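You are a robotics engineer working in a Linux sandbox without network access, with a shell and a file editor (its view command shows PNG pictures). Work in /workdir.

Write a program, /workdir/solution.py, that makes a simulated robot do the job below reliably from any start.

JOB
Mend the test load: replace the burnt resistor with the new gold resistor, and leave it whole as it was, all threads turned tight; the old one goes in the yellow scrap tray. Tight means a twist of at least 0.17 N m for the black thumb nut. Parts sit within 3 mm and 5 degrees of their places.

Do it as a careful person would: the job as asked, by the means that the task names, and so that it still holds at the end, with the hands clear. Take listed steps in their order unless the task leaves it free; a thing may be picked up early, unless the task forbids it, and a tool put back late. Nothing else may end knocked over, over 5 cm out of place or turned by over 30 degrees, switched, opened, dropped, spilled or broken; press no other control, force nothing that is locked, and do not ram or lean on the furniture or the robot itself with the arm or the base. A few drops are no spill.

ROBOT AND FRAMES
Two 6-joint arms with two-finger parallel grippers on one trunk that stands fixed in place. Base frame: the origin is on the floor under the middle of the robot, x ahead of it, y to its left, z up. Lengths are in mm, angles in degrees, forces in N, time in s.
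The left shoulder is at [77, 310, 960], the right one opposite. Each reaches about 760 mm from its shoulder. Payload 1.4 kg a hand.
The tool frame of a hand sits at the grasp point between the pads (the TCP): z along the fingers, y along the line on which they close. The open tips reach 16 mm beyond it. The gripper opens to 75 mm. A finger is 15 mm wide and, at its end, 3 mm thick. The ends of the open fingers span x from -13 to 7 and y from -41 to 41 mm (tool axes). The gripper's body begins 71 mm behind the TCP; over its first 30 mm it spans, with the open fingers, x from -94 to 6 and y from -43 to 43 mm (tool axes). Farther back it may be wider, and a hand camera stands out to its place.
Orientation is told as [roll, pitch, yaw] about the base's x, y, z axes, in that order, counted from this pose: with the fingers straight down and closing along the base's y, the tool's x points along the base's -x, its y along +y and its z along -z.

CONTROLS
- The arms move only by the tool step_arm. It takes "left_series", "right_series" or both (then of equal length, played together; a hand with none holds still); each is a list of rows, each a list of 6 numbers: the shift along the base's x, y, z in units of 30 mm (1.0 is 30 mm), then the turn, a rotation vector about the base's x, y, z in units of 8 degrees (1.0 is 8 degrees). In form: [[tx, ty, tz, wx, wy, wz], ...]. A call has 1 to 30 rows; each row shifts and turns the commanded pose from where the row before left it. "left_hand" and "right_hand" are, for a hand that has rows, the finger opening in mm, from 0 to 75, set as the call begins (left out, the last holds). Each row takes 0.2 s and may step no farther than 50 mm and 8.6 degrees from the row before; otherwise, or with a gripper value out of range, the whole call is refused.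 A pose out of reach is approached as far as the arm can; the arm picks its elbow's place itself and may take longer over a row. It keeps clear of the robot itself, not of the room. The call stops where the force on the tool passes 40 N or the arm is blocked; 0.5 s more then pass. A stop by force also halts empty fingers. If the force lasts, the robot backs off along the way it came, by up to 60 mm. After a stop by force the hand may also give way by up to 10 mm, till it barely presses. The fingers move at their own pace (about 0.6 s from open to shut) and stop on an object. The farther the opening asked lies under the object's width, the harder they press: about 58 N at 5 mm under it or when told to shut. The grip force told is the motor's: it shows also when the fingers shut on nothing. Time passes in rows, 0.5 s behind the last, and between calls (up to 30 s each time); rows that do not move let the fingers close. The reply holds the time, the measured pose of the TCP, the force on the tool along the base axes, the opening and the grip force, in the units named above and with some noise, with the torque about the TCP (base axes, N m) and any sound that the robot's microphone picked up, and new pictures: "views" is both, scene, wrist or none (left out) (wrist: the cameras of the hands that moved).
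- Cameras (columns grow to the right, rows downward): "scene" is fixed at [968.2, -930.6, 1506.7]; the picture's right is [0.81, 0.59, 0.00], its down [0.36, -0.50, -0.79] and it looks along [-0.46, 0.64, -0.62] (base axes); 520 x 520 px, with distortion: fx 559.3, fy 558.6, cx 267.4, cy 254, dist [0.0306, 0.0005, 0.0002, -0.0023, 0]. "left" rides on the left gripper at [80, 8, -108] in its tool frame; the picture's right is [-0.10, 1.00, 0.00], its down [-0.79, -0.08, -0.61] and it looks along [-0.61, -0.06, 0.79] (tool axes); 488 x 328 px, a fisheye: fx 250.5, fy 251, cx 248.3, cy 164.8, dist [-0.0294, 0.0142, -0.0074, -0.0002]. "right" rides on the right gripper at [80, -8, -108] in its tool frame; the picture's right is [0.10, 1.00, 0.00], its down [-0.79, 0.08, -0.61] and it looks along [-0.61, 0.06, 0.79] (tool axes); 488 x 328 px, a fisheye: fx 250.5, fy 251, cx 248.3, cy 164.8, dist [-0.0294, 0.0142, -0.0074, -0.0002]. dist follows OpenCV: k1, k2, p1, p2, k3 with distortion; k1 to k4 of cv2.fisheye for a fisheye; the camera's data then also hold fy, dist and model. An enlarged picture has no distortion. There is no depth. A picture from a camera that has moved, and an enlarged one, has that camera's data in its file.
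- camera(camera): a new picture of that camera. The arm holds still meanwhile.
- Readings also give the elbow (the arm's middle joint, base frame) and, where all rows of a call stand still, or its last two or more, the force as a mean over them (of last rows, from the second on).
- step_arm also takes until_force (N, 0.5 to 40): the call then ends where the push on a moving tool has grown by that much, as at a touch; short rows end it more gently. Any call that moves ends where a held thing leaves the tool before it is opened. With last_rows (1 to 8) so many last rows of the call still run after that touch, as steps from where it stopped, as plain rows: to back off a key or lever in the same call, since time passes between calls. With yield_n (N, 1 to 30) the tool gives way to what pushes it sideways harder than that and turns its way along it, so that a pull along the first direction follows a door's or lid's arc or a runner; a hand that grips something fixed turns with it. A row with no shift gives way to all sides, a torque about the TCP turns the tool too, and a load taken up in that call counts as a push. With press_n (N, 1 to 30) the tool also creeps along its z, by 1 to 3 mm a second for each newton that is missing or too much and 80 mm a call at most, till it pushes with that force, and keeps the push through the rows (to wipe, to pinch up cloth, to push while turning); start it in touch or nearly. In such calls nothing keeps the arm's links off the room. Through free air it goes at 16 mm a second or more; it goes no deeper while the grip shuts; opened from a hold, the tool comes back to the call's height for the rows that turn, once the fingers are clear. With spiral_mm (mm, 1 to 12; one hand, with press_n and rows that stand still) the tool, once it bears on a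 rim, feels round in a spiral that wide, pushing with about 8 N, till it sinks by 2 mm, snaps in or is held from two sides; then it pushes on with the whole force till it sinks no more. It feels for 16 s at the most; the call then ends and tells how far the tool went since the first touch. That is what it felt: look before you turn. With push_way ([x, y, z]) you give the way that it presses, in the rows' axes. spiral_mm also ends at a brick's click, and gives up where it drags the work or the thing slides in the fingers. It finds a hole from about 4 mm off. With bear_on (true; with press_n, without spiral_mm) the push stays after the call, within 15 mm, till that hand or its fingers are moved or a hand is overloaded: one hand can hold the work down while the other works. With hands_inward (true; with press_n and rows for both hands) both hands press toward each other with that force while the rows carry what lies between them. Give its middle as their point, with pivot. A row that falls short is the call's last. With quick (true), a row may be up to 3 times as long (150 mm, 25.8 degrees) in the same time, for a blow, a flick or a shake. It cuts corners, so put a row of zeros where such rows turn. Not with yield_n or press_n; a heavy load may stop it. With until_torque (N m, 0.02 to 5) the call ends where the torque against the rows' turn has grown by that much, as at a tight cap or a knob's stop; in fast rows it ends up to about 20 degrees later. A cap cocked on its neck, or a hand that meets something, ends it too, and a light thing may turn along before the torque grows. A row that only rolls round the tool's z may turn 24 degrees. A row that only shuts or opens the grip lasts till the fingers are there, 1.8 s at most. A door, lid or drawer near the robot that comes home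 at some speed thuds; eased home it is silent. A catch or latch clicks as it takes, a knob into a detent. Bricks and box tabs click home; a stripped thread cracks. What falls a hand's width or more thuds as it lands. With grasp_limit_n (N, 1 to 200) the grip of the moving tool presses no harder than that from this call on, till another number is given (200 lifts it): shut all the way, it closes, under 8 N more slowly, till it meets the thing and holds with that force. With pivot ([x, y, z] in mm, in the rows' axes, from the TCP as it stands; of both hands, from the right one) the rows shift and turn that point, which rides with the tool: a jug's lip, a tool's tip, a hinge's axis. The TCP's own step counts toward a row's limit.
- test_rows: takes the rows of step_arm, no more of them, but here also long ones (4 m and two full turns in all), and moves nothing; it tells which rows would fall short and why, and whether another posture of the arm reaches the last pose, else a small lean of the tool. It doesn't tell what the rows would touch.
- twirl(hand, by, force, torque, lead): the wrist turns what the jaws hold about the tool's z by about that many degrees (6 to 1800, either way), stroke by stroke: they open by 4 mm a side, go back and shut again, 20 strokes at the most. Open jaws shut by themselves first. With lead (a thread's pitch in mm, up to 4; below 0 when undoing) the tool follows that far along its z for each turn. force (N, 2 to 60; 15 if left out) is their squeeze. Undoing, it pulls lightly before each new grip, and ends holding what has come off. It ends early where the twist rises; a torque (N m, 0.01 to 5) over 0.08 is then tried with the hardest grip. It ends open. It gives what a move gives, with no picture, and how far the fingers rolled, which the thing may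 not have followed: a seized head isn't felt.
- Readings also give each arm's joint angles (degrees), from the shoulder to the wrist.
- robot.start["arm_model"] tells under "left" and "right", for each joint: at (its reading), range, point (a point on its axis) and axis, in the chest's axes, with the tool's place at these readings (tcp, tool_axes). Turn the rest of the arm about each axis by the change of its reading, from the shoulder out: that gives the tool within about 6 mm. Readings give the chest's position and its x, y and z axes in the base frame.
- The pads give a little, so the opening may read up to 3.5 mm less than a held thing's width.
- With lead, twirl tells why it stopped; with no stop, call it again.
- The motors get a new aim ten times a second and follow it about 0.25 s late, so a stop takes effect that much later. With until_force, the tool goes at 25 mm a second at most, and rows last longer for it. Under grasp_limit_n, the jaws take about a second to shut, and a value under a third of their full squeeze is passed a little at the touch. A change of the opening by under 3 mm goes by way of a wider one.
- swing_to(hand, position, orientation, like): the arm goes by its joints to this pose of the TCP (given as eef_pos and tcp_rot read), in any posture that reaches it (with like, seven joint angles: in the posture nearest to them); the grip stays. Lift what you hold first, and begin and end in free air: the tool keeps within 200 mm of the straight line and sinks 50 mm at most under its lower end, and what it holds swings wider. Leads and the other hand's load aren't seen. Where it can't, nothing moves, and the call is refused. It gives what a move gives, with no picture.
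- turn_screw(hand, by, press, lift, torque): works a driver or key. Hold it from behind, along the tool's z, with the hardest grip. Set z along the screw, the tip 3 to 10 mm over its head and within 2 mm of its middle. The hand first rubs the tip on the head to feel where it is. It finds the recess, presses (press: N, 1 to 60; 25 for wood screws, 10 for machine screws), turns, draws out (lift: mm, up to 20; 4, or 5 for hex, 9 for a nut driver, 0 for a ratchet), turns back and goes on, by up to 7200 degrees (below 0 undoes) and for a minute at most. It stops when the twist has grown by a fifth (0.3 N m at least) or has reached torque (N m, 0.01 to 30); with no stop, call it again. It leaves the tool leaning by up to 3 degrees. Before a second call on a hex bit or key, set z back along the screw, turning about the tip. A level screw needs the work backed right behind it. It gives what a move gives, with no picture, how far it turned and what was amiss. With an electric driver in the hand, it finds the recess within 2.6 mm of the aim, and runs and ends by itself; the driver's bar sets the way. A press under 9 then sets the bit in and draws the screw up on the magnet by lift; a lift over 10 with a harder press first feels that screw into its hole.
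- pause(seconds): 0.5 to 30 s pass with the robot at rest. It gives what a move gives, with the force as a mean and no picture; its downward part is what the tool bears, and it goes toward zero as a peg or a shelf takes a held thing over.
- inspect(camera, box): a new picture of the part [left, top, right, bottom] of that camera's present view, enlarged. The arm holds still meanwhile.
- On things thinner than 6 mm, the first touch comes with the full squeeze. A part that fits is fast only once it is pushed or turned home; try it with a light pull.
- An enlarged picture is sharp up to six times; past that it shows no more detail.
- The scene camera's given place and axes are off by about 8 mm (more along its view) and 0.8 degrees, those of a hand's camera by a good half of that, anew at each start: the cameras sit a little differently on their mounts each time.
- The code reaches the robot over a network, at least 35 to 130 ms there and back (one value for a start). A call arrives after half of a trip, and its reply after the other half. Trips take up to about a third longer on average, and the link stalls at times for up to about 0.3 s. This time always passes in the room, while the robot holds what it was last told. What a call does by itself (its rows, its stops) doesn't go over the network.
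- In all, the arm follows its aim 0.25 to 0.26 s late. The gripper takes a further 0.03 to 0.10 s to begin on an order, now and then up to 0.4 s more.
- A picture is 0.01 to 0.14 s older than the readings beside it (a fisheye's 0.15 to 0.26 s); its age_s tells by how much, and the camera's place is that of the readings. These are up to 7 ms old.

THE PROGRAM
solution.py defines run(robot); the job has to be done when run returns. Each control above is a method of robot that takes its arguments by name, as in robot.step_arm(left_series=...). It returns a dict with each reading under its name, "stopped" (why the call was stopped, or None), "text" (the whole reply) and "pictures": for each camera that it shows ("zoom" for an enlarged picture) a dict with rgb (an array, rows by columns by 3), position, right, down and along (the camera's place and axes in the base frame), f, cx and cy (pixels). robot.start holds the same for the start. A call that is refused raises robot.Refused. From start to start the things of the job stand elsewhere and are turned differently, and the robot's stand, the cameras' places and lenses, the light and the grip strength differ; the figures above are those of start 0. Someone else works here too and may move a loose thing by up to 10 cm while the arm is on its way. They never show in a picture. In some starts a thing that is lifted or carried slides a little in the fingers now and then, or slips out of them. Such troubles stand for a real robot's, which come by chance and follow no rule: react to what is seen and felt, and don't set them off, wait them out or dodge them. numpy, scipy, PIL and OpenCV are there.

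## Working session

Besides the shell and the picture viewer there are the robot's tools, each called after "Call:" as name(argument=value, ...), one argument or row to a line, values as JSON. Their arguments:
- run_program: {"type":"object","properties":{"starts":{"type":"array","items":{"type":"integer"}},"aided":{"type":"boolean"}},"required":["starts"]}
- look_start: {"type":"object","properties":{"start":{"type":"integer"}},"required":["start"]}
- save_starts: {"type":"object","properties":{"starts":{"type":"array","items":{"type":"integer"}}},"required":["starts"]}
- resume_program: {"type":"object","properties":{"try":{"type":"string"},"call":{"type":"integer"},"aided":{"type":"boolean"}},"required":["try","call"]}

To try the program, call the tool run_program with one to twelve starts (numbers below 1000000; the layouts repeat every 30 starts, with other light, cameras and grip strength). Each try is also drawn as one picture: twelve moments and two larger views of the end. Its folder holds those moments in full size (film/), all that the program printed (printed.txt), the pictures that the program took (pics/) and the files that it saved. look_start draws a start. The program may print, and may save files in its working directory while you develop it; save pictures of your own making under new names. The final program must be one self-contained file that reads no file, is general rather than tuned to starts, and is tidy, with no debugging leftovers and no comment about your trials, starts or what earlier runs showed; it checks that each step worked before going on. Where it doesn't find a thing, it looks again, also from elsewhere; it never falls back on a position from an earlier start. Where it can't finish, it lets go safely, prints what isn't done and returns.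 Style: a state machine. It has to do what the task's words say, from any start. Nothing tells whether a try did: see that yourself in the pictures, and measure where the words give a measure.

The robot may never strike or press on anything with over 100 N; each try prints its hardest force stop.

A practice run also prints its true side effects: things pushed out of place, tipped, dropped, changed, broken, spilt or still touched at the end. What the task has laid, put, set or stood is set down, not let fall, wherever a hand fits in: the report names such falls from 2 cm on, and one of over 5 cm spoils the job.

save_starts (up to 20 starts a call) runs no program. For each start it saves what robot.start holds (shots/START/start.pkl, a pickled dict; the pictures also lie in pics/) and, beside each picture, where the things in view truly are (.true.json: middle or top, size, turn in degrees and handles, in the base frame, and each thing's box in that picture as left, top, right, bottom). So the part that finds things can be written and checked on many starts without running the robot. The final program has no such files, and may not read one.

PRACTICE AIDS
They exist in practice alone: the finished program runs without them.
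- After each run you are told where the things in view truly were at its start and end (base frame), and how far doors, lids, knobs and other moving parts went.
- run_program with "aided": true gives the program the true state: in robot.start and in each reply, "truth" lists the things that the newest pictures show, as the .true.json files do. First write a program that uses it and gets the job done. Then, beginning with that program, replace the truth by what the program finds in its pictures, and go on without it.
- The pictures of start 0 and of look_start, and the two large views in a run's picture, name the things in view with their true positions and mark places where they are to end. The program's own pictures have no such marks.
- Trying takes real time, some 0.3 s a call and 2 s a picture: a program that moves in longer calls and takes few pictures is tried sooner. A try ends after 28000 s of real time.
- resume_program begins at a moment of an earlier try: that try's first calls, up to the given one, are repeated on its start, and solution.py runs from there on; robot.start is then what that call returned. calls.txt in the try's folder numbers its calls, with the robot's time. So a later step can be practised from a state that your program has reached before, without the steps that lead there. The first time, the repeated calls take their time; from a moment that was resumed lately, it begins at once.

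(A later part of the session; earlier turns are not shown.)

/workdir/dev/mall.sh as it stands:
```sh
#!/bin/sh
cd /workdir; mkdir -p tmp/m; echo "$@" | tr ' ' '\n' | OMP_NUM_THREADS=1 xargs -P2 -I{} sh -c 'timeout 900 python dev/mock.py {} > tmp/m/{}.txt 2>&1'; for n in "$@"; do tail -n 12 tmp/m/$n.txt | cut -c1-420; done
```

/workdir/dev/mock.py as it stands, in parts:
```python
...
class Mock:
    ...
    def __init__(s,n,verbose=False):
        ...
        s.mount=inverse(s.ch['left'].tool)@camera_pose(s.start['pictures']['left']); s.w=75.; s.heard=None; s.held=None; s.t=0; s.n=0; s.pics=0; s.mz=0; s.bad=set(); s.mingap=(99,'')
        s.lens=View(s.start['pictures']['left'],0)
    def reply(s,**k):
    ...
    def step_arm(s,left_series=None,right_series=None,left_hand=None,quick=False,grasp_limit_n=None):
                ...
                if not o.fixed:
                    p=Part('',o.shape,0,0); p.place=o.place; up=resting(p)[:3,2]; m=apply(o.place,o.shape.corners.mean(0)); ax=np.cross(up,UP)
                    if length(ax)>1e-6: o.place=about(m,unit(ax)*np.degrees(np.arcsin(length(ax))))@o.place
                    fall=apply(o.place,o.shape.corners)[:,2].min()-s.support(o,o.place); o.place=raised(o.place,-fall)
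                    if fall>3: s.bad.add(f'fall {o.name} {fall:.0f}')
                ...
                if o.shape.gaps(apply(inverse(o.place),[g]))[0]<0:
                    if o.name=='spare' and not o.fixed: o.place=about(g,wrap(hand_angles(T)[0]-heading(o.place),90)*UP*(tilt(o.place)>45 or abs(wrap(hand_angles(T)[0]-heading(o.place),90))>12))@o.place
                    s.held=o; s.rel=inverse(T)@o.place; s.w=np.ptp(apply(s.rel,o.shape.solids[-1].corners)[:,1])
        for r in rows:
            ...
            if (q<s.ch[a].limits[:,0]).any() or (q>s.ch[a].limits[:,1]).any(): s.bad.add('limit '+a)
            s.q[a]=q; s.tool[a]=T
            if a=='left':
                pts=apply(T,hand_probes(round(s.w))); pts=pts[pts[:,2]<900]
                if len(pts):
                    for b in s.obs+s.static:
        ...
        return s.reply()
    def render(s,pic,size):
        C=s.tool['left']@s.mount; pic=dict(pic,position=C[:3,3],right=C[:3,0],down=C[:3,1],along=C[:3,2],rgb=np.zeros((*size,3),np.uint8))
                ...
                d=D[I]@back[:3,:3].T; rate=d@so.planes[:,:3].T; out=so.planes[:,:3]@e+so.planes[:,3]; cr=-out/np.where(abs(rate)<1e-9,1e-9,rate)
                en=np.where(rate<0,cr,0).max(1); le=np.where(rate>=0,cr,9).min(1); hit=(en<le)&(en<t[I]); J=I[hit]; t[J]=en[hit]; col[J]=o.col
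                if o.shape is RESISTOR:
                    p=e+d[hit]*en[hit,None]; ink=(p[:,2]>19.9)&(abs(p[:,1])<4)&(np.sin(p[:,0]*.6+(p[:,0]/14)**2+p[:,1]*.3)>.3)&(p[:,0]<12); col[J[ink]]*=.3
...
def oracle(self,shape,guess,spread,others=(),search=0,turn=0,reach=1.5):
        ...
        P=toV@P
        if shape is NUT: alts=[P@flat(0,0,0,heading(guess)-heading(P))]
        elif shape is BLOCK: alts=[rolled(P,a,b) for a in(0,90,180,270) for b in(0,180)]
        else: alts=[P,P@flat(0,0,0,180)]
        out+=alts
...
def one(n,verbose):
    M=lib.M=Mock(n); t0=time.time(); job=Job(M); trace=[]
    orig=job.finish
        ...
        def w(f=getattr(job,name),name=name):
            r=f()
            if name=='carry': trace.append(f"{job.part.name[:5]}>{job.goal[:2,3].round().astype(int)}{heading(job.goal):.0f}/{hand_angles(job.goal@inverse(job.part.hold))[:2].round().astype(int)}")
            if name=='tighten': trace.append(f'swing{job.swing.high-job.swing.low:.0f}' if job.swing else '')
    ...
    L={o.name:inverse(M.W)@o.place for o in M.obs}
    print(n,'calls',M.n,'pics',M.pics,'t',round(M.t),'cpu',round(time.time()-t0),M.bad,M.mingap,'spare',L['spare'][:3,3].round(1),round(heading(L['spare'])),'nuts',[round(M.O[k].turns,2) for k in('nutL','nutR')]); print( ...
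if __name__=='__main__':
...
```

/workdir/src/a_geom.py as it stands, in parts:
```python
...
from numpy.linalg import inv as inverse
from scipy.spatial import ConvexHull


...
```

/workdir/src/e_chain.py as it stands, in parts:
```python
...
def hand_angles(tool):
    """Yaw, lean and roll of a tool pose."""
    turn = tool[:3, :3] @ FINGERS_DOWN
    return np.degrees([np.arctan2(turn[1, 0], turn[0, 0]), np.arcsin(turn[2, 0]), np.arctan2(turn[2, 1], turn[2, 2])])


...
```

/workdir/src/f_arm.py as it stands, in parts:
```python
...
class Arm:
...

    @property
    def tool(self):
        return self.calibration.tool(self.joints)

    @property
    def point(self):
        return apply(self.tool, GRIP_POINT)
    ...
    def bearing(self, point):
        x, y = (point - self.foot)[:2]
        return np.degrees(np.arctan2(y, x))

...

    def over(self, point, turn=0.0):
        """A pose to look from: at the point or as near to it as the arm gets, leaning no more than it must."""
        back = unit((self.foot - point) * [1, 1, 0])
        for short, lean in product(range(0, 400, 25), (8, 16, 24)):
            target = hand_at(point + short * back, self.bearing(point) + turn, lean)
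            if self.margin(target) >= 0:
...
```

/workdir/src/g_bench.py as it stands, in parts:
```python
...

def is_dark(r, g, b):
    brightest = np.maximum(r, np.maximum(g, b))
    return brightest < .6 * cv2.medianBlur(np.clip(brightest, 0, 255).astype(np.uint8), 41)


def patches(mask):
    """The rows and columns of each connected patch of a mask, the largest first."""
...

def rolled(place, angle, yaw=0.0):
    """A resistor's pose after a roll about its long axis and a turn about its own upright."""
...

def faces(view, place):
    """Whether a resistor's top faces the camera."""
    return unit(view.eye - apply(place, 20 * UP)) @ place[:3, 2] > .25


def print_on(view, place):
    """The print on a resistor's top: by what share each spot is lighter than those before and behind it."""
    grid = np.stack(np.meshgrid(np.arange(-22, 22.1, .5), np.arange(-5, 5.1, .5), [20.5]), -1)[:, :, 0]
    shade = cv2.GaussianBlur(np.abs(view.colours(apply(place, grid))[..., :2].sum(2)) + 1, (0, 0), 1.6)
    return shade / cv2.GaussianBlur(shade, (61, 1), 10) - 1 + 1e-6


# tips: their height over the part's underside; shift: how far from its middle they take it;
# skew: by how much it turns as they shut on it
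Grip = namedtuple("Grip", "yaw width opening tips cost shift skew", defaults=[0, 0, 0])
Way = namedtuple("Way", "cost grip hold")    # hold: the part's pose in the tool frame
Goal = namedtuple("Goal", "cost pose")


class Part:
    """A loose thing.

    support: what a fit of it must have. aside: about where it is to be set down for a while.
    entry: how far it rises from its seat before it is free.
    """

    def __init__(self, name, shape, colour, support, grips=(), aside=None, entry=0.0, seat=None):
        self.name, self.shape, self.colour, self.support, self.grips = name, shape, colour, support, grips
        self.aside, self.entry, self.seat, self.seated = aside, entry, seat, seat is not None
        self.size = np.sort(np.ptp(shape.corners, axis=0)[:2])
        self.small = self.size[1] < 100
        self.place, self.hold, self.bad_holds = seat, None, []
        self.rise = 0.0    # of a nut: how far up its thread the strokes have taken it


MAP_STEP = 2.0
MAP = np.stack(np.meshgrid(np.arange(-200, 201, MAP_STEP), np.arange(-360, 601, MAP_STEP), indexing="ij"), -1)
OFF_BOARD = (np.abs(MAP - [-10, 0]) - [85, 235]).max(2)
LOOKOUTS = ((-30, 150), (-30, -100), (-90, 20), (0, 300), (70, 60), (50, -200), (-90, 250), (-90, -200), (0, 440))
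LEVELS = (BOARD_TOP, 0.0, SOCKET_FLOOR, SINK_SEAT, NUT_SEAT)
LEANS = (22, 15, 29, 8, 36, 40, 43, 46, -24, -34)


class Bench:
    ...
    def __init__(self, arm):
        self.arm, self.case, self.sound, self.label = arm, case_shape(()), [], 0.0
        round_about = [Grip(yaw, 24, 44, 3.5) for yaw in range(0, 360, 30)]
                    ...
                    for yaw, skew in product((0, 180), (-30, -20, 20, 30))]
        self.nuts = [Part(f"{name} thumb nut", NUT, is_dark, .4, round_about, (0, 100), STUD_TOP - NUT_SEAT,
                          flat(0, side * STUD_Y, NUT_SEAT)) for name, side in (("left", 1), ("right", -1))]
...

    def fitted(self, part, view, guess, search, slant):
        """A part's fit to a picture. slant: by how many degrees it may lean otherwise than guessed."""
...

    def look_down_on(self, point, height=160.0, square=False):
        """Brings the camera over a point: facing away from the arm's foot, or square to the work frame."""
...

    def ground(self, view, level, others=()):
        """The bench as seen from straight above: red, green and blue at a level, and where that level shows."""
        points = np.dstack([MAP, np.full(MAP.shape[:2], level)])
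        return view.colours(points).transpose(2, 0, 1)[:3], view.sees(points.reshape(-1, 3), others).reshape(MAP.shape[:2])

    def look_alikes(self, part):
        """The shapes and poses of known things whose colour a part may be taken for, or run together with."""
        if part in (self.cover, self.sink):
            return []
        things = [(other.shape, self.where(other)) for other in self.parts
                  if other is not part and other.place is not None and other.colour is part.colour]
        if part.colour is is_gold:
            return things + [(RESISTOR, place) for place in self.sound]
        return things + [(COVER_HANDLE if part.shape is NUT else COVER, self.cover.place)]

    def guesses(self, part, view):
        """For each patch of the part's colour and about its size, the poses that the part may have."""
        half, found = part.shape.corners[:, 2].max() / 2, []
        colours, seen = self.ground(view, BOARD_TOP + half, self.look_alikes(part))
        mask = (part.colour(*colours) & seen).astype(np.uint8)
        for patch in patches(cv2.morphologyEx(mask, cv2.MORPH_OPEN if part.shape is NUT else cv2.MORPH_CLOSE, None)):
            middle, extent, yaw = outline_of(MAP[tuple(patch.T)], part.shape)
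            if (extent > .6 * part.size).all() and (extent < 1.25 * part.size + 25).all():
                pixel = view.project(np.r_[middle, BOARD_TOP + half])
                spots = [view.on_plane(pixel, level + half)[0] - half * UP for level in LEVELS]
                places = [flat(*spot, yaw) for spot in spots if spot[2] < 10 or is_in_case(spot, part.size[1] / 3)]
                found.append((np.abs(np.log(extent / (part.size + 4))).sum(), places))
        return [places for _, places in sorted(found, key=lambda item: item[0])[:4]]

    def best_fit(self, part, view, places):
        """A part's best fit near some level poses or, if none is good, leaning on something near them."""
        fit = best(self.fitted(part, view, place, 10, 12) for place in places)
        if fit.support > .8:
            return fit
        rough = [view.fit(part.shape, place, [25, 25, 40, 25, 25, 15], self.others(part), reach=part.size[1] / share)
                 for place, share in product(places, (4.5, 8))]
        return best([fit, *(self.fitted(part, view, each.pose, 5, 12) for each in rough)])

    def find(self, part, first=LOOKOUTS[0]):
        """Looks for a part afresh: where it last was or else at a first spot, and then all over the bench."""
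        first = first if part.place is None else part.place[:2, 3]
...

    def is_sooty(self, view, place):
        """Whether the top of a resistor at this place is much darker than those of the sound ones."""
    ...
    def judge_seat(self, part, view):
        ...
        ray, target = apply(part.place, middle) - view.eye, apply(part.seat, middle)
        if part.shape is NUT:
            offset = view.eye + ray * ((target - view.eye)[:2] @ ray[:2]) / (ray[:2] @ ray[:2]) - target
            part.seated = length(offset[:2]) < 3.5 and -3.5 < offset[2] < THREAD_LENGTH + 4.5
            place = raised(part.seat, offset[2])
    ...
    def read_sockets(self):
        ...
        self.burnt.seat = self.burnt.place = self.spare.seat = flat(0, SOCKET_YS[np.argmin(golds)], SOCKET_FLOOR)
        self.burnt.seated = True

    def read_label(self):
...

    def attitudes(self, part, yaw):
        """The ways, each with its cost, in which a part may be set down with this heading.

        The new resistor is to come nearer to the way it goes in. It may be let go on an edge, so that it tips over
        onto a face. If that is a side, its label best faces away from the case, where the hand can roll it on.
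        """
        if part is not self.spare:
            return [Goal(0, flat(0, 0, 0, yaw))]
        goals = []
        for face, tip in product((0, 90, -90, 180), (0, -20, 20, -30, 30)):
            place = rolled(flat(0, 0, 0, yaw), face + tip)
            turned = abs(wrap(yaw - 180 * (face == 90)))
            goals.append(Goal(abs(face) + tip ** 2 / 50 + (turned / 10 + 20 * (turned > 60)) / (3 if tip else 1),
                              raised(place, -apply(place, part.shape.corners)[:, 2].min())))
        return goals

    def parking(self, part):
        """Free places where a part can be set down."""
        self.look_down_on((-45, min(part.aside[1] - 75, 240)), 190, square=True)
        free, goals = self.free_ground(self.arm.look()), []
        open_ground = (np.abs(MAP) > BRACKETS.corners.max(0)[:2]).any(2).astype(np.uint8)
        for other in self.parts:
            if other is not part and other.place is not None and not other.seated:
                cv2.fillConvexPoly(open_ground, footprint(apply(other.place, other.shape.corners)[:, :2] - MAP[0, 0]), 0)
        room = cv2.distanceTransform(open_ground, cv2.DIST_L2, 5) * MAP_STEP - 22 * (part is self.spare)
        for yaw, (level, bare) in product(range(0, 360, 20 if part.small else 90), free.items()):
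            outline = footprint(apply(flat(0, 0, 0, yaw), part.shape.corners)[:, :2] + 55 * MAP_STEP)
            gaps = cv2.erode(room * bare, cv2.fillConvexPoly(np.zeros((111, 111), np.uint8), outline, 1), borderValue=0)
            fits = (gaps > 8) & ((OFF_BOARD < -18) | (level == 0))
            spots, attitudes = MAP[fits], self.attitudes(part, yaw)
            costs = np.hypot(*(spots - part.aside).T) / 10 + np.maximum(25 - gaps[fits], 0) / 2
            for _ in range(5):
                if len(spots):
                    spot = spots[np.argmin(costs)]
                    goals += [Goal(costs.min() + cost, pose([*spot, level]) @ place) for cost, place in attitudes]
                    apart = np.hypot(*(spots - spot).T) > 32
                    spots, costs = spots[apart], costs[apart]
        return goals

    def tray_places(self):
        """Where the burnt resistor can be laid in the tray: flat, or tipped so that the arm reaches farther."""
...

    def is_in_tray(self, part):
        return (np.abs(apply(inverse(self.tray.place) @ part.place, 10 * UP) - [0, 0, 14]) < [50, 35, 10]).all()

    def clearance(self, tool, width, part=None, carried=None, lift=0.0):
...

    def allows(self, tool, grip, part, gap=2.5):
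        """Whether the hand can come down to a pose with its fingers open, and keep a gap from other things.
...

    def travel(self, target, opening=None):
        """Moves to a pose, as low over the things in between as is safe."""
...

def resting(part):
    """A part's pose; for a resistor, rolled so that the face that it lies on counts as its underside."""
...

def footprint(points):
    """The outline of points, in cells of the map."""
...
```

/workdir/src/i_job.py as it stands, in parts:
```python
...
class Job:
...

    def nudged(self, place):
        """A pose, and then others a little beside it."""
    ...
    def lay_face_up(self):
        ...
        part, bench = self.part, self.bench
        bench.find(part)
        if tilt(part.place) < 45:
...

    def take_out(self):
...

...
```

View /workdir/tmp/a.jpg

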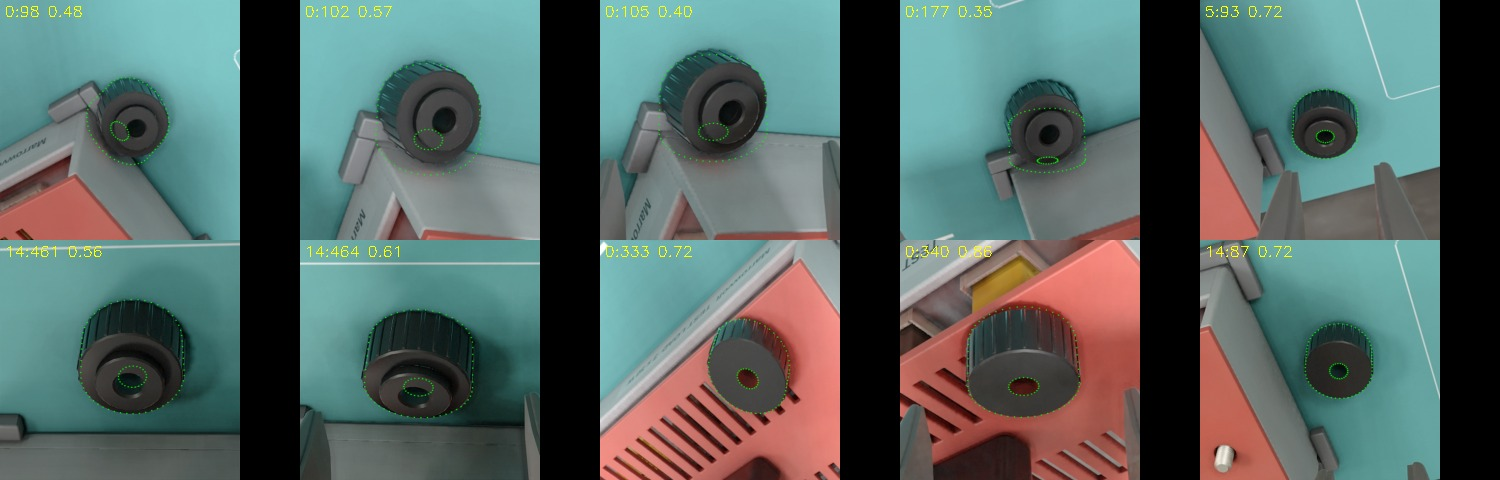

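```bash
cd /workdir; cat > tmp/e1.py <<'E'
from ed import *
sub('a','''from scipy.spatial import ConvexHull
''','''from scipy.ndimage import map_coordinates, uniform_filter
from scipy.spatial import ConvexHull
from scipy.spatial.transform import Rotation
''')
sub('e','''    """Yaw, lean and roll of a tool pose."""
    turn = tool[:3, :3] @ FINGERS_DOWN
    return np.degrees([np.arctan2(turn[1, 0], turn[0, 0]), np.arcsin(turn[2, 0]), np.arctan2(turn[2, 1], turn[2, 2])])
''','''    """Yaw, lean and roll of a tool pose, or of several."""
    x, y, z = (tool[..., :3, :3] @ FINGERS_DOWN).T
    return np.degrees([np.arctan2(x[1], x[0]), np.arctan2(x[2], np.hypot(x[0], x[1])), np.arctan2(y[2], z[2])])
''')
sub('f','''        x, y = (point - self.foot)[:2]
''','''        x, y, _ = (point - self.foot).T
''')
sub('f','''    def over(self, point, turn=0.0):''','''    def over(self, point, turn=0.0, least_lean=8):''')
sub('f','''        for short, lean in product(range(0, 400, 25), (8, 16, 24)):
            target = hand_at(point + short * back, self.bearing(point) + turn, lean)''','''        for short, more in product(range(0, 400, 25), (0, 8, 16)):
            target = hand_at(point + short * back, self.bearing(point) + turn, least_lean + more)''')
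block('g','def is_dark(','def patches','''def is_dark(r, g, b):
    """Black or sooty brown."""
    return (r < 105) & ((g < 48) | (b < .82 * r) & (b > .42 * r) & (g > .6 * r))


''')
block('g','def rolled(','MAP_STEP = 2.0','''def faces(view, place):
    """Whether the top of a thing in this pose faces the camera."""
    return unit(view.eye - place[:3, 3]) @ place[:3, 2] > .3


def print_on(view, place):
    """The print on a resistor's top: by what share each spot is lighter than those before and behind it."""
    grid = np.stack(np.meshgrid(np.arange(-22, 22.1, .5), np.arange(-5, 5.1, .5), [20.5]), -1)[:, :, 0]
    shade = cv2.GaussianBlur(np.abs(view.colours(apply(place, grid))[..., :2].sum(2)) + 1, (0, 0), 1.6)
    return shade / cv2.GaussianBlur(shade, (61, 1), 10) - 1 + 1e-6


def relief_on(view, place):
    """How much the shade varies from the hole to the rim of a nut's top. That is plain; the underside has a boss."""
    rings = np.array([np.c_[circle(0, 0, radius, 48), np.full(48, 15)] for radius in np.arange(5.2, 10.3, .25)])
    shade = cv2.GaussianBlur(view.colours(apply(place, rings))[..., :3].sum(2) + 15, (0, 0), 1)
    return np.median(np.ptp(shade, axis=0) / shade.mean(0))


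# yaw and roll: how the fingers lie to the part; tips: their height over its underside;
# shift: how far from its middle they take it; skew: by how much it turns as they shut on it
Grip = namedtuple("Grip", "yaw width opening tips cost shift skew roll", defaults=[0, 0, 0, 0])
# hold: the part's pose in the tool frame; place: in the work frame; retreat: the shift that takes the fingers off it
Way = namedtuple("Way", "cost grip hold place retreat", defaults=[None, None])
Goal = namedtuple("Goal", "cost pose")


class Part:
    """A loose thing.

    support: what a fit of it must have. aside: about where it is to be set down for a while.
    entry: how far it rises from its seat before it is free.
    """

    def __init__(self, name, shape, colour, support, grips=(), aside=None, entry=0.0, seat=None):
        self.name, self.shape, self.colour, self.support, self.grips = name, shape, colour, support, grips
        self.aside, self.entry, self.seat, self.seated = aside, entry, seat, seat is not None
        self.size = np.sort(np.ptp(shape.corners, axis=0)[:2])
        self.small = self.size[1] < 100
        self.middle = shape.solids[-1].corners.mean(0)
        self.outline = BLOCK if shape is RESISTOR else shape
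        self.place, self.hold, self.lost = seat, None, seat is None
        self.looks, self.bad_holds, self.bad_places = [], [], []
        self.rise = 0.0    # of a nut: how far up its thread the strokes have taken it

    def turned(self, place, roll, yaw=0.0):
        """A pose after a roll about the part's x axis and a turn about its own upright."""
        return place @ about(self.middle, [roll, 0, 0]) @ flat(0, 0, 0, yaw)

    def alike(self, place):
        """The poses in which the part has the same outline as in this one."""
        rolls = (0, 180) if self.shape is NUT else (0, 90, -90, 180) if self.small else (0,)
        return [self.turned(place, roll, yaw) for roll, yaw in product(rolls, (0, 180))]

    def tipping(self, place):
        """The rotation vector that lays the part, from this pose, on its nearest face."""
        axes = np.vstack([place[:3, :3].T, -place[:3, :3].T]) if self.small else [place[:3, 2]]
        if self.shape is NUT:
            axes = [axes[2], axes[5], unit(UP - place[2, 2] * place[:3, 2] + 1e-9 * place[:3, 0])]
        up = max(axes, key=lambda axis: axis[2])
        return np.cross(up, UP) * np.degrees(1 / np.sinc(np.arccos(min(up[2], 1)) / np.pi))

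    def levelled(self, place):
        return about(apply(place, self.middle), self.tipping(place)) @ place

    def bottom(self, place):
        return apply(place, self.shape.corners)[:, 2].min()

    def likely_poses(self, votes, corner, step):
        """The few poses that gather the most votes of a grid, which has this corner and step. Each comes with its score."""
        random, count = np.random.default_rng(0), 600
        body = random.uniform(self.shape.corners.min(0), self.shape.corners.max(0), (4000, 3))
        body = body[self.shape.gaps(body) < 0][:120] - self.middle

        def score(middles, turns):
            points = middles[:, None] + body @ turns.as_matrix().transpose(0, 2, 1)
            gathered = map_coordinates(votes, ((points - corner) / step).transpose(2, 0, 1), order=1, cval=-1).mean(1)
            return gathered - points[..., 2].mean(1) / 1000

        chances = np.exp(10 * uniform_filter(votes, 4)).ravel()
        cells = np.unravel_index(random.choice(votes.size, count, p=chances / chances.sum()), votes.shape)
        middles, slant = corner + step * np.transpose(cells), 180 if self.small else 15
        turns = Rotation.from_euler("xyz", random.normal(0, [slant, slant, 180], (count, 3)), degrees=True)
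        scores = score(middles, turns)
        for spread in np.geomspace(1, .04, 70):
            trial = (middles + random.normal(0, spread * self.size[0] / 4, (count, 3)),
                     Rotation.from_rotvec(random.normal(0, spread * 20 / self.size[1], (count, 3))) * turns)
            gains = score(*trial) - scores
            better = gains > 0
            middles[better], turns[better], scores = trial[0][better], trial[1][better], scores + better * gains
        found = []
        for index in np.argsort(-scores)[:count // 2]:
            place = pose(middles[index], turns[index].as_matrix()) @ pose(-self.middle)
            inside = apply(place, body + self.middle)
            if all(self.shape.gaps(apply(inverse(other), inside)).max() > self.size[1] / 12 + 2 for _, other in found):
                found.append((scores[index], place))
            if len(found) == 4:
                break
        return found


''')
sub('g','''LEVELS = (BOARD_TOP, 0.0, SOCKET_FLOOR, SINK_SEAT, NUT_SEAT)
''','''VIEWPOINTS = ((-50, 12), (0, 30), (50, 12))    # the hand's turn and lean when it examines a spot
''')
block('g','        self.arm, self.case, self.sound, self.label =','        self.nuts = [','''        self.arm, self.case, self.balance = arm, case_shape(()), np.ones(3)
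        self.sound, self.label = [flat(0, y, SOCKET_FLOOR) for y in SOCKET_YS], 0.0
        round_about = [Grip(90, 24, 44, 3.5), Grip(90, 24, 33, 6, 20)]
        by_handle = [Grip(yaw, 56, 72, 7.5) for yaw in (0, 180)] + [Grip(yaw, 13, 32, 7.5, 20) for yaw in (-90, 90)]
        by_fins = [Grip(yaw, 36, 54, 3.5) for yaw in (-90, 90)]
        by_fins += [Grip(yaw, 36, 48, 8, 20, shift) for yaw, shift in product((-90, 90), (0, -30, 30))]
        by_sides = [Grip(0, 18, 32, 10.5)] + [Grip(0, 18, 28, 13, 20, shift) for shift in (0, -16, 16)]
        by_sides += [Grip(0, 18, 42, 10.5, 2 * abs(skew), 0, skew) for skew in (-30, -20, 20, 30)]
        by_body = [grip._replace(yaw=yaw, roll=roll) for grip, yaw, roll in product(by_sides, (0, 180), (0, 90))]
        by_body += [Grip(yaw, 56, *size) for yaw, size in product((-90, 90), ((72, 4), (72, 9), (65, 13, 20)))]
''')
block('g','    def fitted(self','    def look_down_on','''    def agreed(self, part, views, guess, search, prior):
        """The pose on which a part's fits to some pictures agree, and each picture with the shift of its own fit from that.

        One picture tells little of depth and slant. prior: how far guess may be off, in its three shifts and three turns.
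        """
        centred, (depth, slant) = guess @ pose(part.middle), (8, 7) if part.small else (3, 2)
        fits = [view.fit(part.outline, guess, [search, search, 8, 12, 12, 12], self.others(part), search,
                         0 if part.shape is NUT else search, 2.5) for view in views]
        changes = np.array([difference(centred, fit.pose @ pose(part.middle)) for fit in fits])
        rays = [unit(centred[:3, 3] - view.eye) for view in views]
        trust = np.array([inverse(np.kron(np.diag([1, slant ** 2]), np.eye(3))
                                  + np.kron(np.diag([depth ** 2, 4 - slant ** 2]), np.outer(ray, ray))) for ray in rays])
        weights = supports = np.array([fit.support for fit in fits])
        for _ in range(6):
            step = np.linalg.solve(np.einsum("n,nij->ij", weights, trust) + np.diag(1 / np.square(prior)),
                                   np.einsum("n,nij,nj->i", weights, trust, changes))
            weights = supports / (1 + (np.einsum("ni,nij,nj->n", changes - step, trust, changes - step) / 25) ** 2)
        fit = Fit(moved(centred, step) @ pose(-part.middle), np.sort(weights)[-2:].mean(), sum(fit.count for fit in fits), None)
        return fit, [(view, each.pose) for view, each, weight in zip(views, fits, weights) if weight > .6 * part.support]

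    def right_way_round(self, part, place, earlier):
        """Of the poses with one outline, the one that the part's looks speak for; else the nearest to an earlier one."""

        def merit(choice):
            turn = inverse(place) @ choice
            shown = [(view, own @ turn) for view, own in part.looks]
            if part is self.spare:
                return np.mean([self.likeness(*look) for look in shown if faces(*look)] or [.4]) + .05 * choice[2, 2]
            if part.shape is NUT:
                return sum(side * np.tanh(np.log(.2 / relief_on(view, own))) for view, top in shown
                           for side, own in ((1, top), (-1, part.turned(top, 180))) if faces(view, own))
            return choice[2, 2]

        part.looks = [(view, min(part.alike(own), key=lambda each: length(difference(each, place)))) for view, own in part.looks]
        return max(part.alike(place), key=lambda choice: merit(choice) - length(difference(earlier, choice)[3:]) / 5000)

    def likeness(self, view, place):
        """How much the top of this pose looks like a label, and like the known one."""
        prints = [print_on(view, place @ pose([x, y, 0])) for x, y in product((0, -1.5, 1.5), (0, -1, 1))]
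        contrast = np.median(np.abs(prints[0]))
        return contrast + (contrast > .075) * (1 + max((unit(each) * self.label).sum() for each in prints) / 2)

    def see(self, part, search=5.0):
        """Measures a part's pose near the one that it is thought to have. Returns the view."""
        guess = self.where(part)
        level = part.hold is None and length(part.tipping(guess)) < .1
        in_seat = part.seat is not None and length((guess - part.seat)[:3, 3]) < part.entry + 2
        for reach, slant in ((search, .7 if level else 3), (search + 10, 12)):
            view = self.arm.look_at(apply(guess, part.shape.corners), reach + 6)
            if part.small and part.hold is None and not in_seat:
                fit, looks = self.agreed(part, [view], guess, reach, [reach, reach, 1, 2, 2, 20])
            else:
                fit, looks = view.fit(part.shape, guess, [reach, reach, 2 + slant / 2, slant, slant, max(reach, slant)],
                                      self.others(part), reach, 0 if part.shape is NUT else reach), []
            if self.convinces(part, fit):
                self.take(part, view, fit.pose, looks)
                return view
        raise Setback(f"the {part.name} does not show where it should be")

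    def convinces(self, part, fit):
        """Whether a fit is good, and not one of another thing that looks alike."""
        middle = apply(fit.pose, part.middle)
        return fit.support > part.support and fit.count > 20 and all(
            shape.gaps(apply(inverse(place), [middle]))[0] > 0
            for shape, place in self.look_alikes(part) if shape is not TRAY_OUTLINE)

    def take(self, part, view, place, looks):
        """Notes a part's fitted pose. One that lies nearly level is taken to lie level, a small one on its ground."""
        middle = apply(place, part.middle)
        if looks:
            part.looks = [(seen, own) for seen, own in part.looks[-8:]
                          if np.hypot(*(apply(own, part.middle) - middle)[:2]) < 6] + looks
            place = self.right_way_round(part, place, place if part.place is None else part.place)
        if part.hold is not None:
            part.hold, part.looks = inverse(view.tool) @ place, []
        elif length(part.tipping(place)) < (5 if part.small else 2):
            place, ray = part.levelled(place), middle - view.eye
            over = part.bottom(place) - BOARD_TOP * (BOARD.gaps(np.array([[*middle[:2], 4]]))[0] < 0)
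            if part.small and abs(over) < 4.5 and not is_in_case(middle):
                place = pose(-over * ray / ray[2]) @ place
        part.place, part.lost = place, False

''')
block('g','    def ground(self','    def is_sooty','''    def ground(self, view, level, others=()):
        """The bench as seen from straight above: red, green and blue at a level, and where that level shows."""
        points = np.dstack([MAP, np.full(MAP.shape[:2], level)])
        return ((view.colours(points)[..., :3] * self.balance).transpose(2, 0, 1),
                view.sees(points.reshape(-1, 3), others).reshape(MAP.shape[:2]))

    def overview(self):
        """The camera's whole picture. The grey of the table in it sets the balance of the colours."""
        view = self.arm.look()
        colours, seen = self.ground(view, 0.0)
        table = seen & (OFF_BOARD > 10) & (np.abs(MAP[..., 0]) < 135)
        if table.sum() > 500:
            self.balance = self.balance * TABLE_GREY / np.maximum(np.median(colours[:, table], 1), 1)
        return view

    def look_alikes(self, part):
        """The shapes and poses of known things whose colour a part may be taken for."""
        things = [(other.shape, self.where(other)) for other in self.parts
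                  if other is not part and not other.lost and other.colour is part.colour]
        if part.colour is is_gold:
            things += [(RESISTOR, place) for place in self.sound]
        return things + [(COVER_HANDLE, self.cover.place)] * (part.colour is is_dark)

    def clues(self, part, view):
        """The spots where a picture shows enough of the part's colour."""
        colours, seen = self.ground(view, CLUE_LEVEL, self.look_alikes(part))
        mask = (part.colour(*colours) & seen & (np.abs(MAP[..., 0]) < 150)).astype(np.uint8)
        mask = cv2.morphologyEx(cv2.morphologyEx(mask, cv2.MORPH_CLOSE, None), cv2.MORPH_OPEN, None)
        return [MAP[tuple(patch.T)].mean(0) for patch in patches(mask) if len(patch) * MAP_STEP ** 2 > .2 * part.size.prod()]

    def votes(self, part, views, points):
        """For each point, from -1 to 1, how far the pictures speak for the part being there."""
        votes, others = np.zeros(len(points)), self.others(part)
        for view in views:
            coloured = part.colour(*(view.colours(points[:, None])[:, 0, :3] * self.balance).T)
            beyond = view.on_plane(view.project(points[coloured]), 0.0)
            votes[~coloured] -= view.sees(points[~coloured], others)
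            votes[coloured] += view.sees(points[coloured]) & view.sees(beyond, self.look_alikes(part))
        gaps = np.min([shape.gaps(apply(inverse(place), points)) for shape, place in [(BOARD, np.eye(4)), *others]], 0)
        return np.where(np.minimum(gaps, points[:, 2]) < -1, -1, votes / len(views))

    def examine(self, part, spot):
        """Looks at a spot from three sides, and notes the part's pose if it is there. Returns a view then."""
        arm, centre, reach, views = self.arm, np.r_[spot, CLUE_LEVEL], part.size[1] / 2 + 35, []
        for turn, lean in VIEWPOINTS:
            fingers = hand_at(centre, arm.bearing(centre) + turn, lean)[:3, 2]
            self.travel(arm.over(centre - 125 * fingers, turn, lean), 60)
            if is_in_case(centre, 50):
                with suppress(Setback):
                    self.sight_case(8)
            views.append(arm.look_at(centre[None], reach))
        return views[-1] if self.make_out(part, views, spot, reach) else None

    def make_out(self, part, views, spot, reach):
        corner, step = np.r_[spot - reach, -6], 3 if part.small else 4
        grid = np.stack(np.meshgrid(*map(np.arange, corner, np.r_[spot + reach, 100], [step] * 3), indexing="ij"), -1)
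        votes = self.votes(part, views, grid.reshape(-1, 3)).reshape(grid.shape[:3])
        guesses = [(score, place) for score, place in part.likely_poses(votes, corner, step) if score > .3]
        guesses += [(score, part.seat) for score, place in guesses[:1]
                    if part.seat is not None and length((place - part.seat)[:3, 3]) < 30]
        results = [(score, *self.agreed(part, views, place, 4, [10, 10, 10, 20, 20, 20])) for score, place in guesses]
        for _, fit, looks in sorted(results, key=lambda result: -result[0] - result[1].support):
            if self.convinces(part, fit):
                self.take(part, views[-1], fit.pose, looks)
                return True
        return False

    def find(self, part, first=LOOKOUTS[0]):
        """Looks for a part afresh: where it last was or else at a first spot, and then all over the bench."""
        first, tried = np.array(first if part.place is None else part.place[:2, 3]), []
        part.lost, part.seated = True, False
        for lookout in [first, *sorted(LOOKOUTS, key=lambda spot: length(spot - first))]:
            self.look_down_on(lookout)
            spots = sorted(self.clues(part, self.overview()), key=lambda spot: length(spot - first))[:3]
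            for spot in spots + [first] * (lookout is first and part.place is not None):
                if all(length(spot - other) > 25 for other in tried):
                    tried.append(spot)
                    if view := self.examine(part, spot):
                        return self.judge_seat(part, view)
        raise Setback(f"the {part.name} is not to be found")

    def locate(self, part):
        """Makes sure where a part lies, and whether it is in its seat."""
        if not part.lost:
            self.look_down_on(part.place[:2, 3], part.place[2, 3] + 90)
            with suppress(Setback):
                if is_in_case(part.place[:3, 3]):
                    view = self.sight_case(8)
                    if part is self.burnt and part.seated and self.is_sooty(view, part.seat):
                        return
                return self.judge_seat(part, self.see(part, 8))
        self.find(part)

''')
sub('g','''LEANS = (22,''','''CLUE_LEVEL, TABLE_GREY = 28.0, 72
LEANS = (22,''')
sub('g','''        self.burnt.seated = True
''','''        self.burnt.seated, self.burnt.lost = True, False
''')
block('g','    def attitudes(self','    def tray_places','''    def attitudes(self, part, yaw):
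        """The ways, each with its cost, in which a part may be set down with this heading.

        A small part is to come nearer to the way it goes in. It may be let go on an edge, so that it tips over onto
        a face. If the new resistor is to lie on a side, its label best faces away, so that the hand can roll it on.
        """
        if not part.small:
            return [Goal(0, flat(0, 0, 0, yaw))]
        goals = []
        for face, (roll, pitch) in product((0, 90, -90, 180), TIPS):
            tip = abs(roll + pitch)
            if tip <= (32 if part.shape is not NUT else 16 if abs(face) == 90 else 36):
                place = part.turned(pose(rotation=rot([0, 0, yaw]) @ rot([0, pitch, 0])), face + roll)
                turned = abs(wrap(yaw - 180 * (face == 90))) * (part is self.spare)
                goals.append(Goal(abs(face) + tip ** 2 / 50 + (turned / 10 + 20 * (turned > 60)) / (3 if tip else 1),
                                  pose(-np.r_[apply(place, part.middle)[:2], part.bottom(place)]) @ place))
        return goals

    def parking(self, part):
        """Free places where a part can be set down; not soon again as it has lain before to no avail."""
        self.look_down_on((-45, min(part.aside[1] - 75, 240)), 190, square=True)
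        free, goals = self.free_ground(self.overview()), []
        open_ground = (np.abs(MAP) > BRACKETS.corners.max(0)[:2]).any(2).astype(np.uint8)
        for other in self.parts:
            if other is not part and other.place is not None and not other.seated:
                cv2.fillConvexPoly(open_ground, footprint(apply(other.place, other.shape.corners)[:, :2] - MAP[0, 0]), 0)
        room = cv2.distanceTransform(open_ground, cv2.DIST_L2, 5) * MAP_STEP - 22 * (part is self.spare)
        for yaw, (level, bare) in product(range(0, 360, 20 if part.small else 90), free.items()):
            outline = footprint(apply(flat(0, 0, 0, yaw), part.shape.corners)[:, :2] + 55 * MAP_STEP)
            gaps = cv2.erode(room * bare, cv2.fillConvexPoly(np.zeros((111, 111), np.uint8), outline, 1), borderValue=0)
            fits = (gaps > 8) & ((OFF_BOARD < -18) | (level == 0))
            spots, attitudes = MAP[fits], self.attitudes(part, yaw)
            costs = np.hypot(*(spots - part.aside).T) / 10 + np.maximum(25 - gaps[fits], 0) / 2
            for _ in range(5):
                if len(spots):
                    spot = spots[np.argmin(costs)]
                    goals += [Goal(costs.min() + cost, pose([*spot, level]) @ place) for cost, place in attitudes]
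                    apart = np.hypot(*(spots - spot).T) > 32
                    spots, costs = spots[apart], costs[apart]
        return [Goal(cost + 30 * any(length(difference(place, bad)) < 50 for bad in part.bad_places), place)
                for cost, place in goals]

''')
sub('g','''LEANS = (22, 15, 29, 8, 36, 40, 43, 46, -24, -34)
''','''LEANS = (22, 15, 29, 8, 36, 40, 43, 46, -12, -24, -34)
TIPS = [(roll, 0) for roll in (0, -16, 16, -28, 28, -36, 36)] + [(0, -28), (0, 28)]
''')
sub('g','''    def is_in_tray(self, part):
        return (np.abs(apply(inverse(self.tray.place) @ part.place, 10 * UP) - [0, 0, 14]) < [50, 35, 10]).all()
''','''    def is_in_tray(self, place):
        return (np.abs(apply(inverse(self.tray.place) @ place, self.burnt.middle) - [0, 0, 14]) < [50, 35, 14]).all()
''')
block('g','    def allows(self','    def travel(self','''    def strain(self, tool, slack=0.0):
        """How awkward a pose is for the hand, or several are; infinite if the wrist is not to bend so far."""
        yaw, lean, roll = hand_angles(tool)
        turn = np.abs(wrap(yaw - self.arm.bearing(tool[..., :3, 3])))
        possible = (lean > min(LEANS) - 2 - slack) & (lean < max(LEANS) + 2 + slack) & (np.abs(roll) < 30) & (turn < 135)
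        return np.where(possible, (turn / 40) ** 2 + np.abs(lean - LEANS[0]) / 4 + 15 * (lean < 0) + np.abs(roll) / 3, np.inf)

    def allows(self, tool, grip, part, gap=2.5):
        """Whether the hand can come down to a pose with its fingers open, and keep a gap from other things."""
        slack = part.slack
        return (self.strain(tool, slack) < np.inf
                and all(self.arm.margin(raised(tool, height)) > -slack - height / 15 for height in (0, 45))
                and self.clearance(tool, grip.opening, part, lift=gap + .5 + slack) > gap)

    def ways_to_hold(self, part, leans=LEANS):
        """The holds that the hand can take on a part where it lies."""
        ways, places = [], [part.place]
        if part.shape is NUT:
            level = np.degrees(np.arctan2(-part.place[2, 0], part.place[2, 1]))
            places = [part.turned(part.place, 0, level + spin) for spin in range(0, 360, 30)]
        for place, grip in product(places, part.grips):
            frame = part.grip_frame(place, grip)
            heights = apply(inverse(frame) @ place, part.shape.corners)[:, 2]
            tips = max(grip.tips - part.middle[2], heights.min() + 3.5)
            for tool in (frame @ hand_above(tips, 0, lean) for lean in leans):
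                if self.allows(tool, grip, part, .5):
                    hold = inverse(tool) @ place
                    cramp = sum(cost for gap, cost in ((2.5, 50), (7, 6)) if not self.allows(tool, grip, part, gap))
                    failures = sum(length(difference(tool, bad)) < 9 for bad in part.bad_holds)
                    ways.append(Way(grip.cost + self.strain(tool) + cramp + 15 * failures, grip, hold, place,
                                    (heights.max() - tips + 6) * frame[:3, 2]))
        return ways

    def choose(self, part, ways, goals):
        """The easiest way to hold and the goal pose that go together; None for both if there are none."""
        if ways and goals:
            extra, poses = map(np.array, zip(*goals))
            costs = np.array([way.cost + extra + self.strain(poses @ inverse(way.hold), part.slack) for way in ways])
            for way, goal in zip(*np.unravel_index(np.argsort(costs, None)[:6000], costs.shape)):
                if self.allows(poses[goal] @ inverse(ways[way].hold), ways[way].grip, part):
                    return ways[way], poses[goal]
        return None, None

''')
sub('g','''    def turned(self, place, roll''','''    @property
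    def slack(self):
        """A hold that has been taken is never quite the one planned, and so has some slack."""
        return 0 if self.hold is None else 4

    def turned(self, place, roll''')
sub('g','''    def likely_poses(self''','''    def grip_frame(self, place, grip):
        """The frame of a grip: the fingers close along its y axis, and its z is upright or along an edge that nearly is."""
        frame = place @ pose(self.middle, rot([grip.roll, 0, 0])) @ flat(0, 0, 0, grip.yaw) @ pose([grip.shift, 0, 0])
        swivel = np.degrees(np.arctan2(frame[2, 0], frame[2, 2]))
        swivel -= wrap(swivel, 90) * (abs(wrap(swivel, 90)) < 20)
        return frame @ pose(rotation=rot([0, swivel, 0]) @ rot([0, 0, grip.skew]))

    def likely_poses(self''')
block('g','def resting(part)','def footprint','')
block('i','''    @property
    def hover(self)''','    def nudged','''    @property
    def poised(self):
        """The tool pose from which the fingers come down on the part."""
        return pose(self.way.retreat) @ self.part.place @ inverse(self.way.hold)

''')
sub('i','''        bench.find(part)
        if tilt(part.place) < 45:
            return self.finish
        self.goals = bench.parking(part)
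        return self.plan_hold
''','''        bench.locate(part)
        return self.finish if tilt(part.place) < 45 else self.plan_parking
''')
sub('i','''        self.goals = bench.parking(part)
        return self.unscrew if part.shape is NUT and part.seated else self.plan_hold
''','''        return self.unscrew if part.shape is NUT and part.seated else self.plan_parking
''')
sub('i','''            if bench.is_in_tray(part):
                return self.finish
        self.goals = bench.tray_places()
        return self.plan_hold
''','''            if bench.is_in_tray(part.place):
                return self.finish
        self.goals = bench.tray_places()
        self.way, _ = bench.choose(part, bench.ways_to_hold(part), self.goals)
        return self.approach if self.way else self.plan_parking
''')
block('i','''        self.way, _ = bench.choose(part, ways, self.goals)
        if self.way:''','    def approach','''        self.way, _ = bench.choose(part, ways * (tilt(part.place) < 20 or not part.small), self.goals)
        return self.approach if self.way else self.plan_parking

    # ---- picking and placing

    def plan_parking(self):
        part, bench = self.part, self.bench
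        if not part.seated:
            part.bad_places.append(part.place)
        self.goals = bench.parking(part)
        self.way, _ = bench.choose(part, bench.ways_to_hold(part), self.goals)
        if not self.way:
            raise Setback(f"there is no way to take hold of the {part.name}")
        return self.approach

''')
sub('i','''        planned = part.place
''','''        planned = part.place = self.way.place
''')
sub('i','''raised(self.poised, 50 - self.hover)''','''raised(self.poised, 50 - length(self.way.retreat))''')
sub('i','''            if part.shape is NUT:
                part.place = pose(part.place[:3, 3], planned[:3, :3]) if tilt(part.place) < 1 else part.place
''','')
sub('i','''        if not arm.feel(-self.hover, 7, 3, resting(part)[:3, 2]):
            part.bad_holds.append(self.way.hold)
''','''        if not arm.feel(-length(self.way.retreat), 7, 3, unit(self.way.retreat)):
            part.bad_holds.append(part.place @ inverse(self.way.hold))
''')
sub('i','''        if part is bench.burnt:
            before = bench.tray.place''','''        if bench.is_in_tray(self.goal):
            before = bench.tray.place''')
sub('i','''        part.place, part.hold = part.seat if part.seated else self.bench.where(part), None
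''','''        held = self.bench.where(part)
        lying = raised(part.levelled(held), part.bottom(held) - part.bottom(part.levelled(held)))
        part.place, part.hold, part.looks = part.seat if part.seated else lying, None, []
''')
sub('i','''        nut, swing = self.part, Swing(self.bench, self.part)
        ends = swing.low, swing.high
''','''        nut, swing = self.part, Swing(self.bench, self.part)
        self.goals, ends = self.bench.parking(nut), (swing.low, swing.high)
''')
sub('i','''        start, hold = arm.tool, inverse(arm.tool) @ self.bench.where(nut)
''','''        start, hold = arm.tool, inverse(arm.tool) @ flat(*self.bench.where(nut)[:3, 3], heading(arm.tool) + 90)
''')
sub('i','''            part.place, part.hold = self.bench.where(part), None
        if arm.squeeze''','''            part.place, part.hold = self.bench.where(part), None
        if part and not part.seated:
            part.lost = True
        if arm.squeeze''')
E
PYTHONPATH=dev python3 tmp/e1.py && grep -n "rolled\|resting\|plan_hold\|hover" src/*.py
```

```text
(no output)
```

```bash
cd /workdir; cat > tmp/e2.py <<'E'
from ed import *
block('g','    def votes(self','    def examine','''    def votes(self, part, views, grid):
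        """For each point of a grid, from -1 to 1, how far the pictures speak for the part being there."""
        points, others = grid.reshape(-1, 3), self.others(part)
        votes = np.zeros(len(points))
        for view in views:
            coloured = part.colour(*(view.colours(grid).reshape(-1, 4)[:, :3] * self.balance).T)
            votes[coloured] += view.sees(view.on_plane(view.project(points[coloured]), 0.0), self.look_alikes(part))
            votes[~coloured] -= view.sees(points[~coloured], others)
        gaps = np.min([shape.gaps(apply(inverse(place), points)) for shape, place in [(BOARD, np.eye(4)), *others]], 0)
        return np.where(np.minimum(gaps, points[:, 2]) < -1, -1, votes / len(views)).reshape(grid.shape[:3])

''')
sub('g','''        votes = self.votes(part, views, grid.reshape(-1, 3)).reshape(grid.shape[:3])
        guesses = [(score, place) for score, place in part.likely_poses(votes, corner, step) if score > .3]
''','''        guesses = [guess for guess in part.likely_poses(self.votes(part, views, grid), corner, step) if guess[0] > .3]
''')
sub('g''',''' or [.4]) + .05 * choice[2, 2]
''',''' or [.4])
''')
sub('g','''            return choice[2, 2]
''','''            return 0.0
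''')
sub('g','''        return max(part.alike(place), key=lambda choice: merit(choice) - length(difference(earlier, choice)[3:]) / 5000)''','''        return max(part.alike(place),
                   key=lambda choice: merit(choice) + choice[2, 2] / 10 - length(difference(earlier, choice)[3:]) / 5000)''')
sub('i','''        leans = [Swing(bench, part).lean]''','''        if part.small and tilt(part.place) > 20:
            return self.plan_parking
        leans = [Swing(bench, part).lean]''')
sub('i','''ways * (tilt(part.place) < 20 or not part.small)''','ways')
M='dev/mock.py'
sub(M,'''                    p=Part('',o.shape,0,0); p.place=o.place; up=resting(p)[:3,2]; m=apply(o.place,o.shape.corners.mean(0)); ax=np.cross(up,UP)
                    if length(ax)>1e-6: o.place=about(m,unit(ax)*np.degrees(np.arcsin(length(ax))))@o.place
''','''                    o.place=Part('',o.shape,0,0).levelled(o.place)
''')
sub(M,'''        if shape is NUT: alts=[P@flat(0,0,0,heading(guess)-heading(P))]
        elif shape is BLOCK: alts=[rolled(P,a,b) for a in(0,90,180,270) for b in(0,180)]
''','''        if shape is NUT: alts=[Q@flat(0,0,0,heading(inverse(Q)@guess)) for Q in Part('',NUT,0,0).alike(P)[::2]]
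        elif shape in(BLOCK,BURNT): alts=Part('',shape,0,0).alike(P)
''')
sub(M,'''col[J]=o.col
''','''col[J]=o.col*(1.5 if o.shape is NUT and so is NUT.solids[0] else 1)
''')
sub(M,'''    def render(s,pic,size):''','''    def drop(s):
        o=s.held; p=Part('',o.shape,0,0); s.held=None; s.w=0; r=s.rng
        for k in range(500):
            c=apply(o.place,p.middle)[:2]+r.normal(0,15+k/3,2); P=flat(*c,0,heading(o.place)+r.normal(0,60 if p.small else 15))
            if p.small: P=p.turned(P@pose(rotation=rot([0,90*(o.shape is not NUT and r.random()<.15),0])),r.choice([0,90,180,-90]))
            P=raised(P,s.support(o,P)-p.bottom(P)); pts=apply(P,o.shape.probes()); L=apply(inverse(s.W),pts)
            if abs(L[:,0]).max()<135 and all(b.shape.gaps(apply(inverse(b.place),pts)).min()>-.1 for b in s.obs+s.static if b is not o): break
        o.place=P; s.log.append(f'DROP {o.name} {apply(inverse(s.W)@P,p.middle).round()} h{heading(P):.0f} t{tilt(P):.0f}')
    def render(s,pic,size):''')
sub(M,'''            s.q[a]=q; s.tool[a]=T
''','''            s.q[a]=q; s.tool[a]=T
            if a=='left' and s.held and not s.held.fixed and length(r[:2])>15 and s.drops.get(s.held.name) and s.rng.random()<.15:
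                s.drops[s.held.name]-=1; s.drop(); s.cmd[a]=T; return dict(s.reply(),stopped='held thing left')
''')
sub(M,'''        s.lens=View(''','''        s.log=[]; s.rng=np.random.default_rng(n+int(os.environ.get('SEED',0))); s.drops={k:int(os.environ.get('DROPS',0)) for k in s.O}
        s.lens=View(''')
sub(M,'''t0=time.time(); job=Job(M); trace=[]''','''t0=time.time(); job=Job(M); trace=M.log''')
sub(M,'''            if name=='carry': trace.append(f"{job.part.name[:5]}>{job.goal[:2,3].round().astype(int)}{heading(job.goal):.0f}/''','''            if name=='carry' and job.goal is not None: trace.append(f"{job.part.name[:5]}>{job.goal[:2,3].round().astype(int)}{heading(job.goal):.0f}t{tilt(job.goal):.0f}/''')
sub(M,'''round(heading(L['spare'])),''','''round(heading(L['spare'])),[round(tilt(L[k])) for k in L],''')
sub(M,'''                    s.held=o; s.rel=inverse(T)@o.place; s.w=np.ptp(apply(s.rel,o.shape.solids[-1].corners)[:,1])''','''                    s.held=o; s.rel=inverse(T)@o.place; s.w=np.ptp(apply(s.rel,o.shape.solids[-1].corners)[:,1])''')
sub(M,'''if o.name=='spare' and not o.fixed: o.place=about(g,wrap(hand_angles(T)[0]-heading(o.place),90)*UP*(tilt(o.place)>45 or abs(wrap(hand_angles(T)[0]-heading(o.place),90))>12))@o.place''','''if o.name in('spare','burnt') and not o.fixed:
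                        k=np.argmax(abs(T[:3,1]@o.place[:3,:3])); ax=o.place[:3,k]*np.sign(T[:3,1]@o.place[:3,k]); cr=np.cross(ax,T[:3,1]); o.place=about(g,np.degrees(cr/np.sinc(np.arcsin(length(cr))/np.pi)))@o.place''')
sub('dev/mall.sh','timeout 900','timeout 2400')
sub('dev/mall.sh','tail -n 12 tmp/m/$n.txt | cut -c1-420','tail -n 14 tmp/m/$n.txt | cut -c1-${W:-420}')
E
PYTHONPATH=dev python3 tmp/e2.py && time dev/mall.sh 0 18
```

```text
Could not find the scrap tray: the scrap tray is not to be found
Could not find the scrap tray: the scrap tray is not to be found
Could not find the scrap tray: the scrap tray is not to be found
Could not find the scrap tray: the scrap tray is not to be found
Could not find the scrap tray: the scrap tray is not to be found
Could not find the scrap tray: the scrap tray is not to be found
Could not find the scrap tray: the scrap tray is not to be found
Could not find the scrap tray: the scrap tray is not to be found
Not done: find the scrap tray; find the new resistor and lay it face up; take off the left thumb nut; take off the right thumb nut; take off the cover; find the burnt resistor; take out the heat sink; read the labels; put the burnt resistor in the scrap tray; fit the new resistor; fit the heat sink; fit the cover; fit the left thumb nut; fit the right thumb nut; take the hand clear
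0 calls 232 pics 110 t 289 cpu 38 set() (np.float64(34.0), 'cover', 9) spare [ 82.6 171.    6.3] -39 [0, 0, 0, 0, 0, 14, 0] nuts [0, 0]
    
Could not find the scrap tray: the scrap tray is not to be found
Could not find the scrap tray: the scrap tray is not to be found
Could not find the scrap tray: the scrap tray is not to be found
Could not find the scrap tray: the scrap tray is not to be found
Could not find the scrap tray: the scrap tray is not to be found
Could not find the scrap tray: the scrap tray is not to be found
Could not find the scrap tray: the scrap tray is not to be found
Could not find the scrap tray: the scrap tray is not to be found
Not done: find the scrap tray; find the new resistor and lay it face up; take off the left thumb nut; take off the right thumb nut; take off the cover; find the burnt resistor; take out the heat sink; read the labels; put the burnt resistor in the scrap tray; fit the new resistor; fit the heat sink; fit the cover; fit the left thumb nut; fit the right thumb nut; take the hand clear
18 calls 352 pics 182 t 450 cpu 61 set() (np.float64(35.3), 'cover', 9) spare [ 10.9 250.8   9. ] -128 [0, 0, 0, 0, 0, 90, 0] nuts [0, 0]
    
real	1m1.158s
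user	1m37.736s
sys	0m1.525s
```

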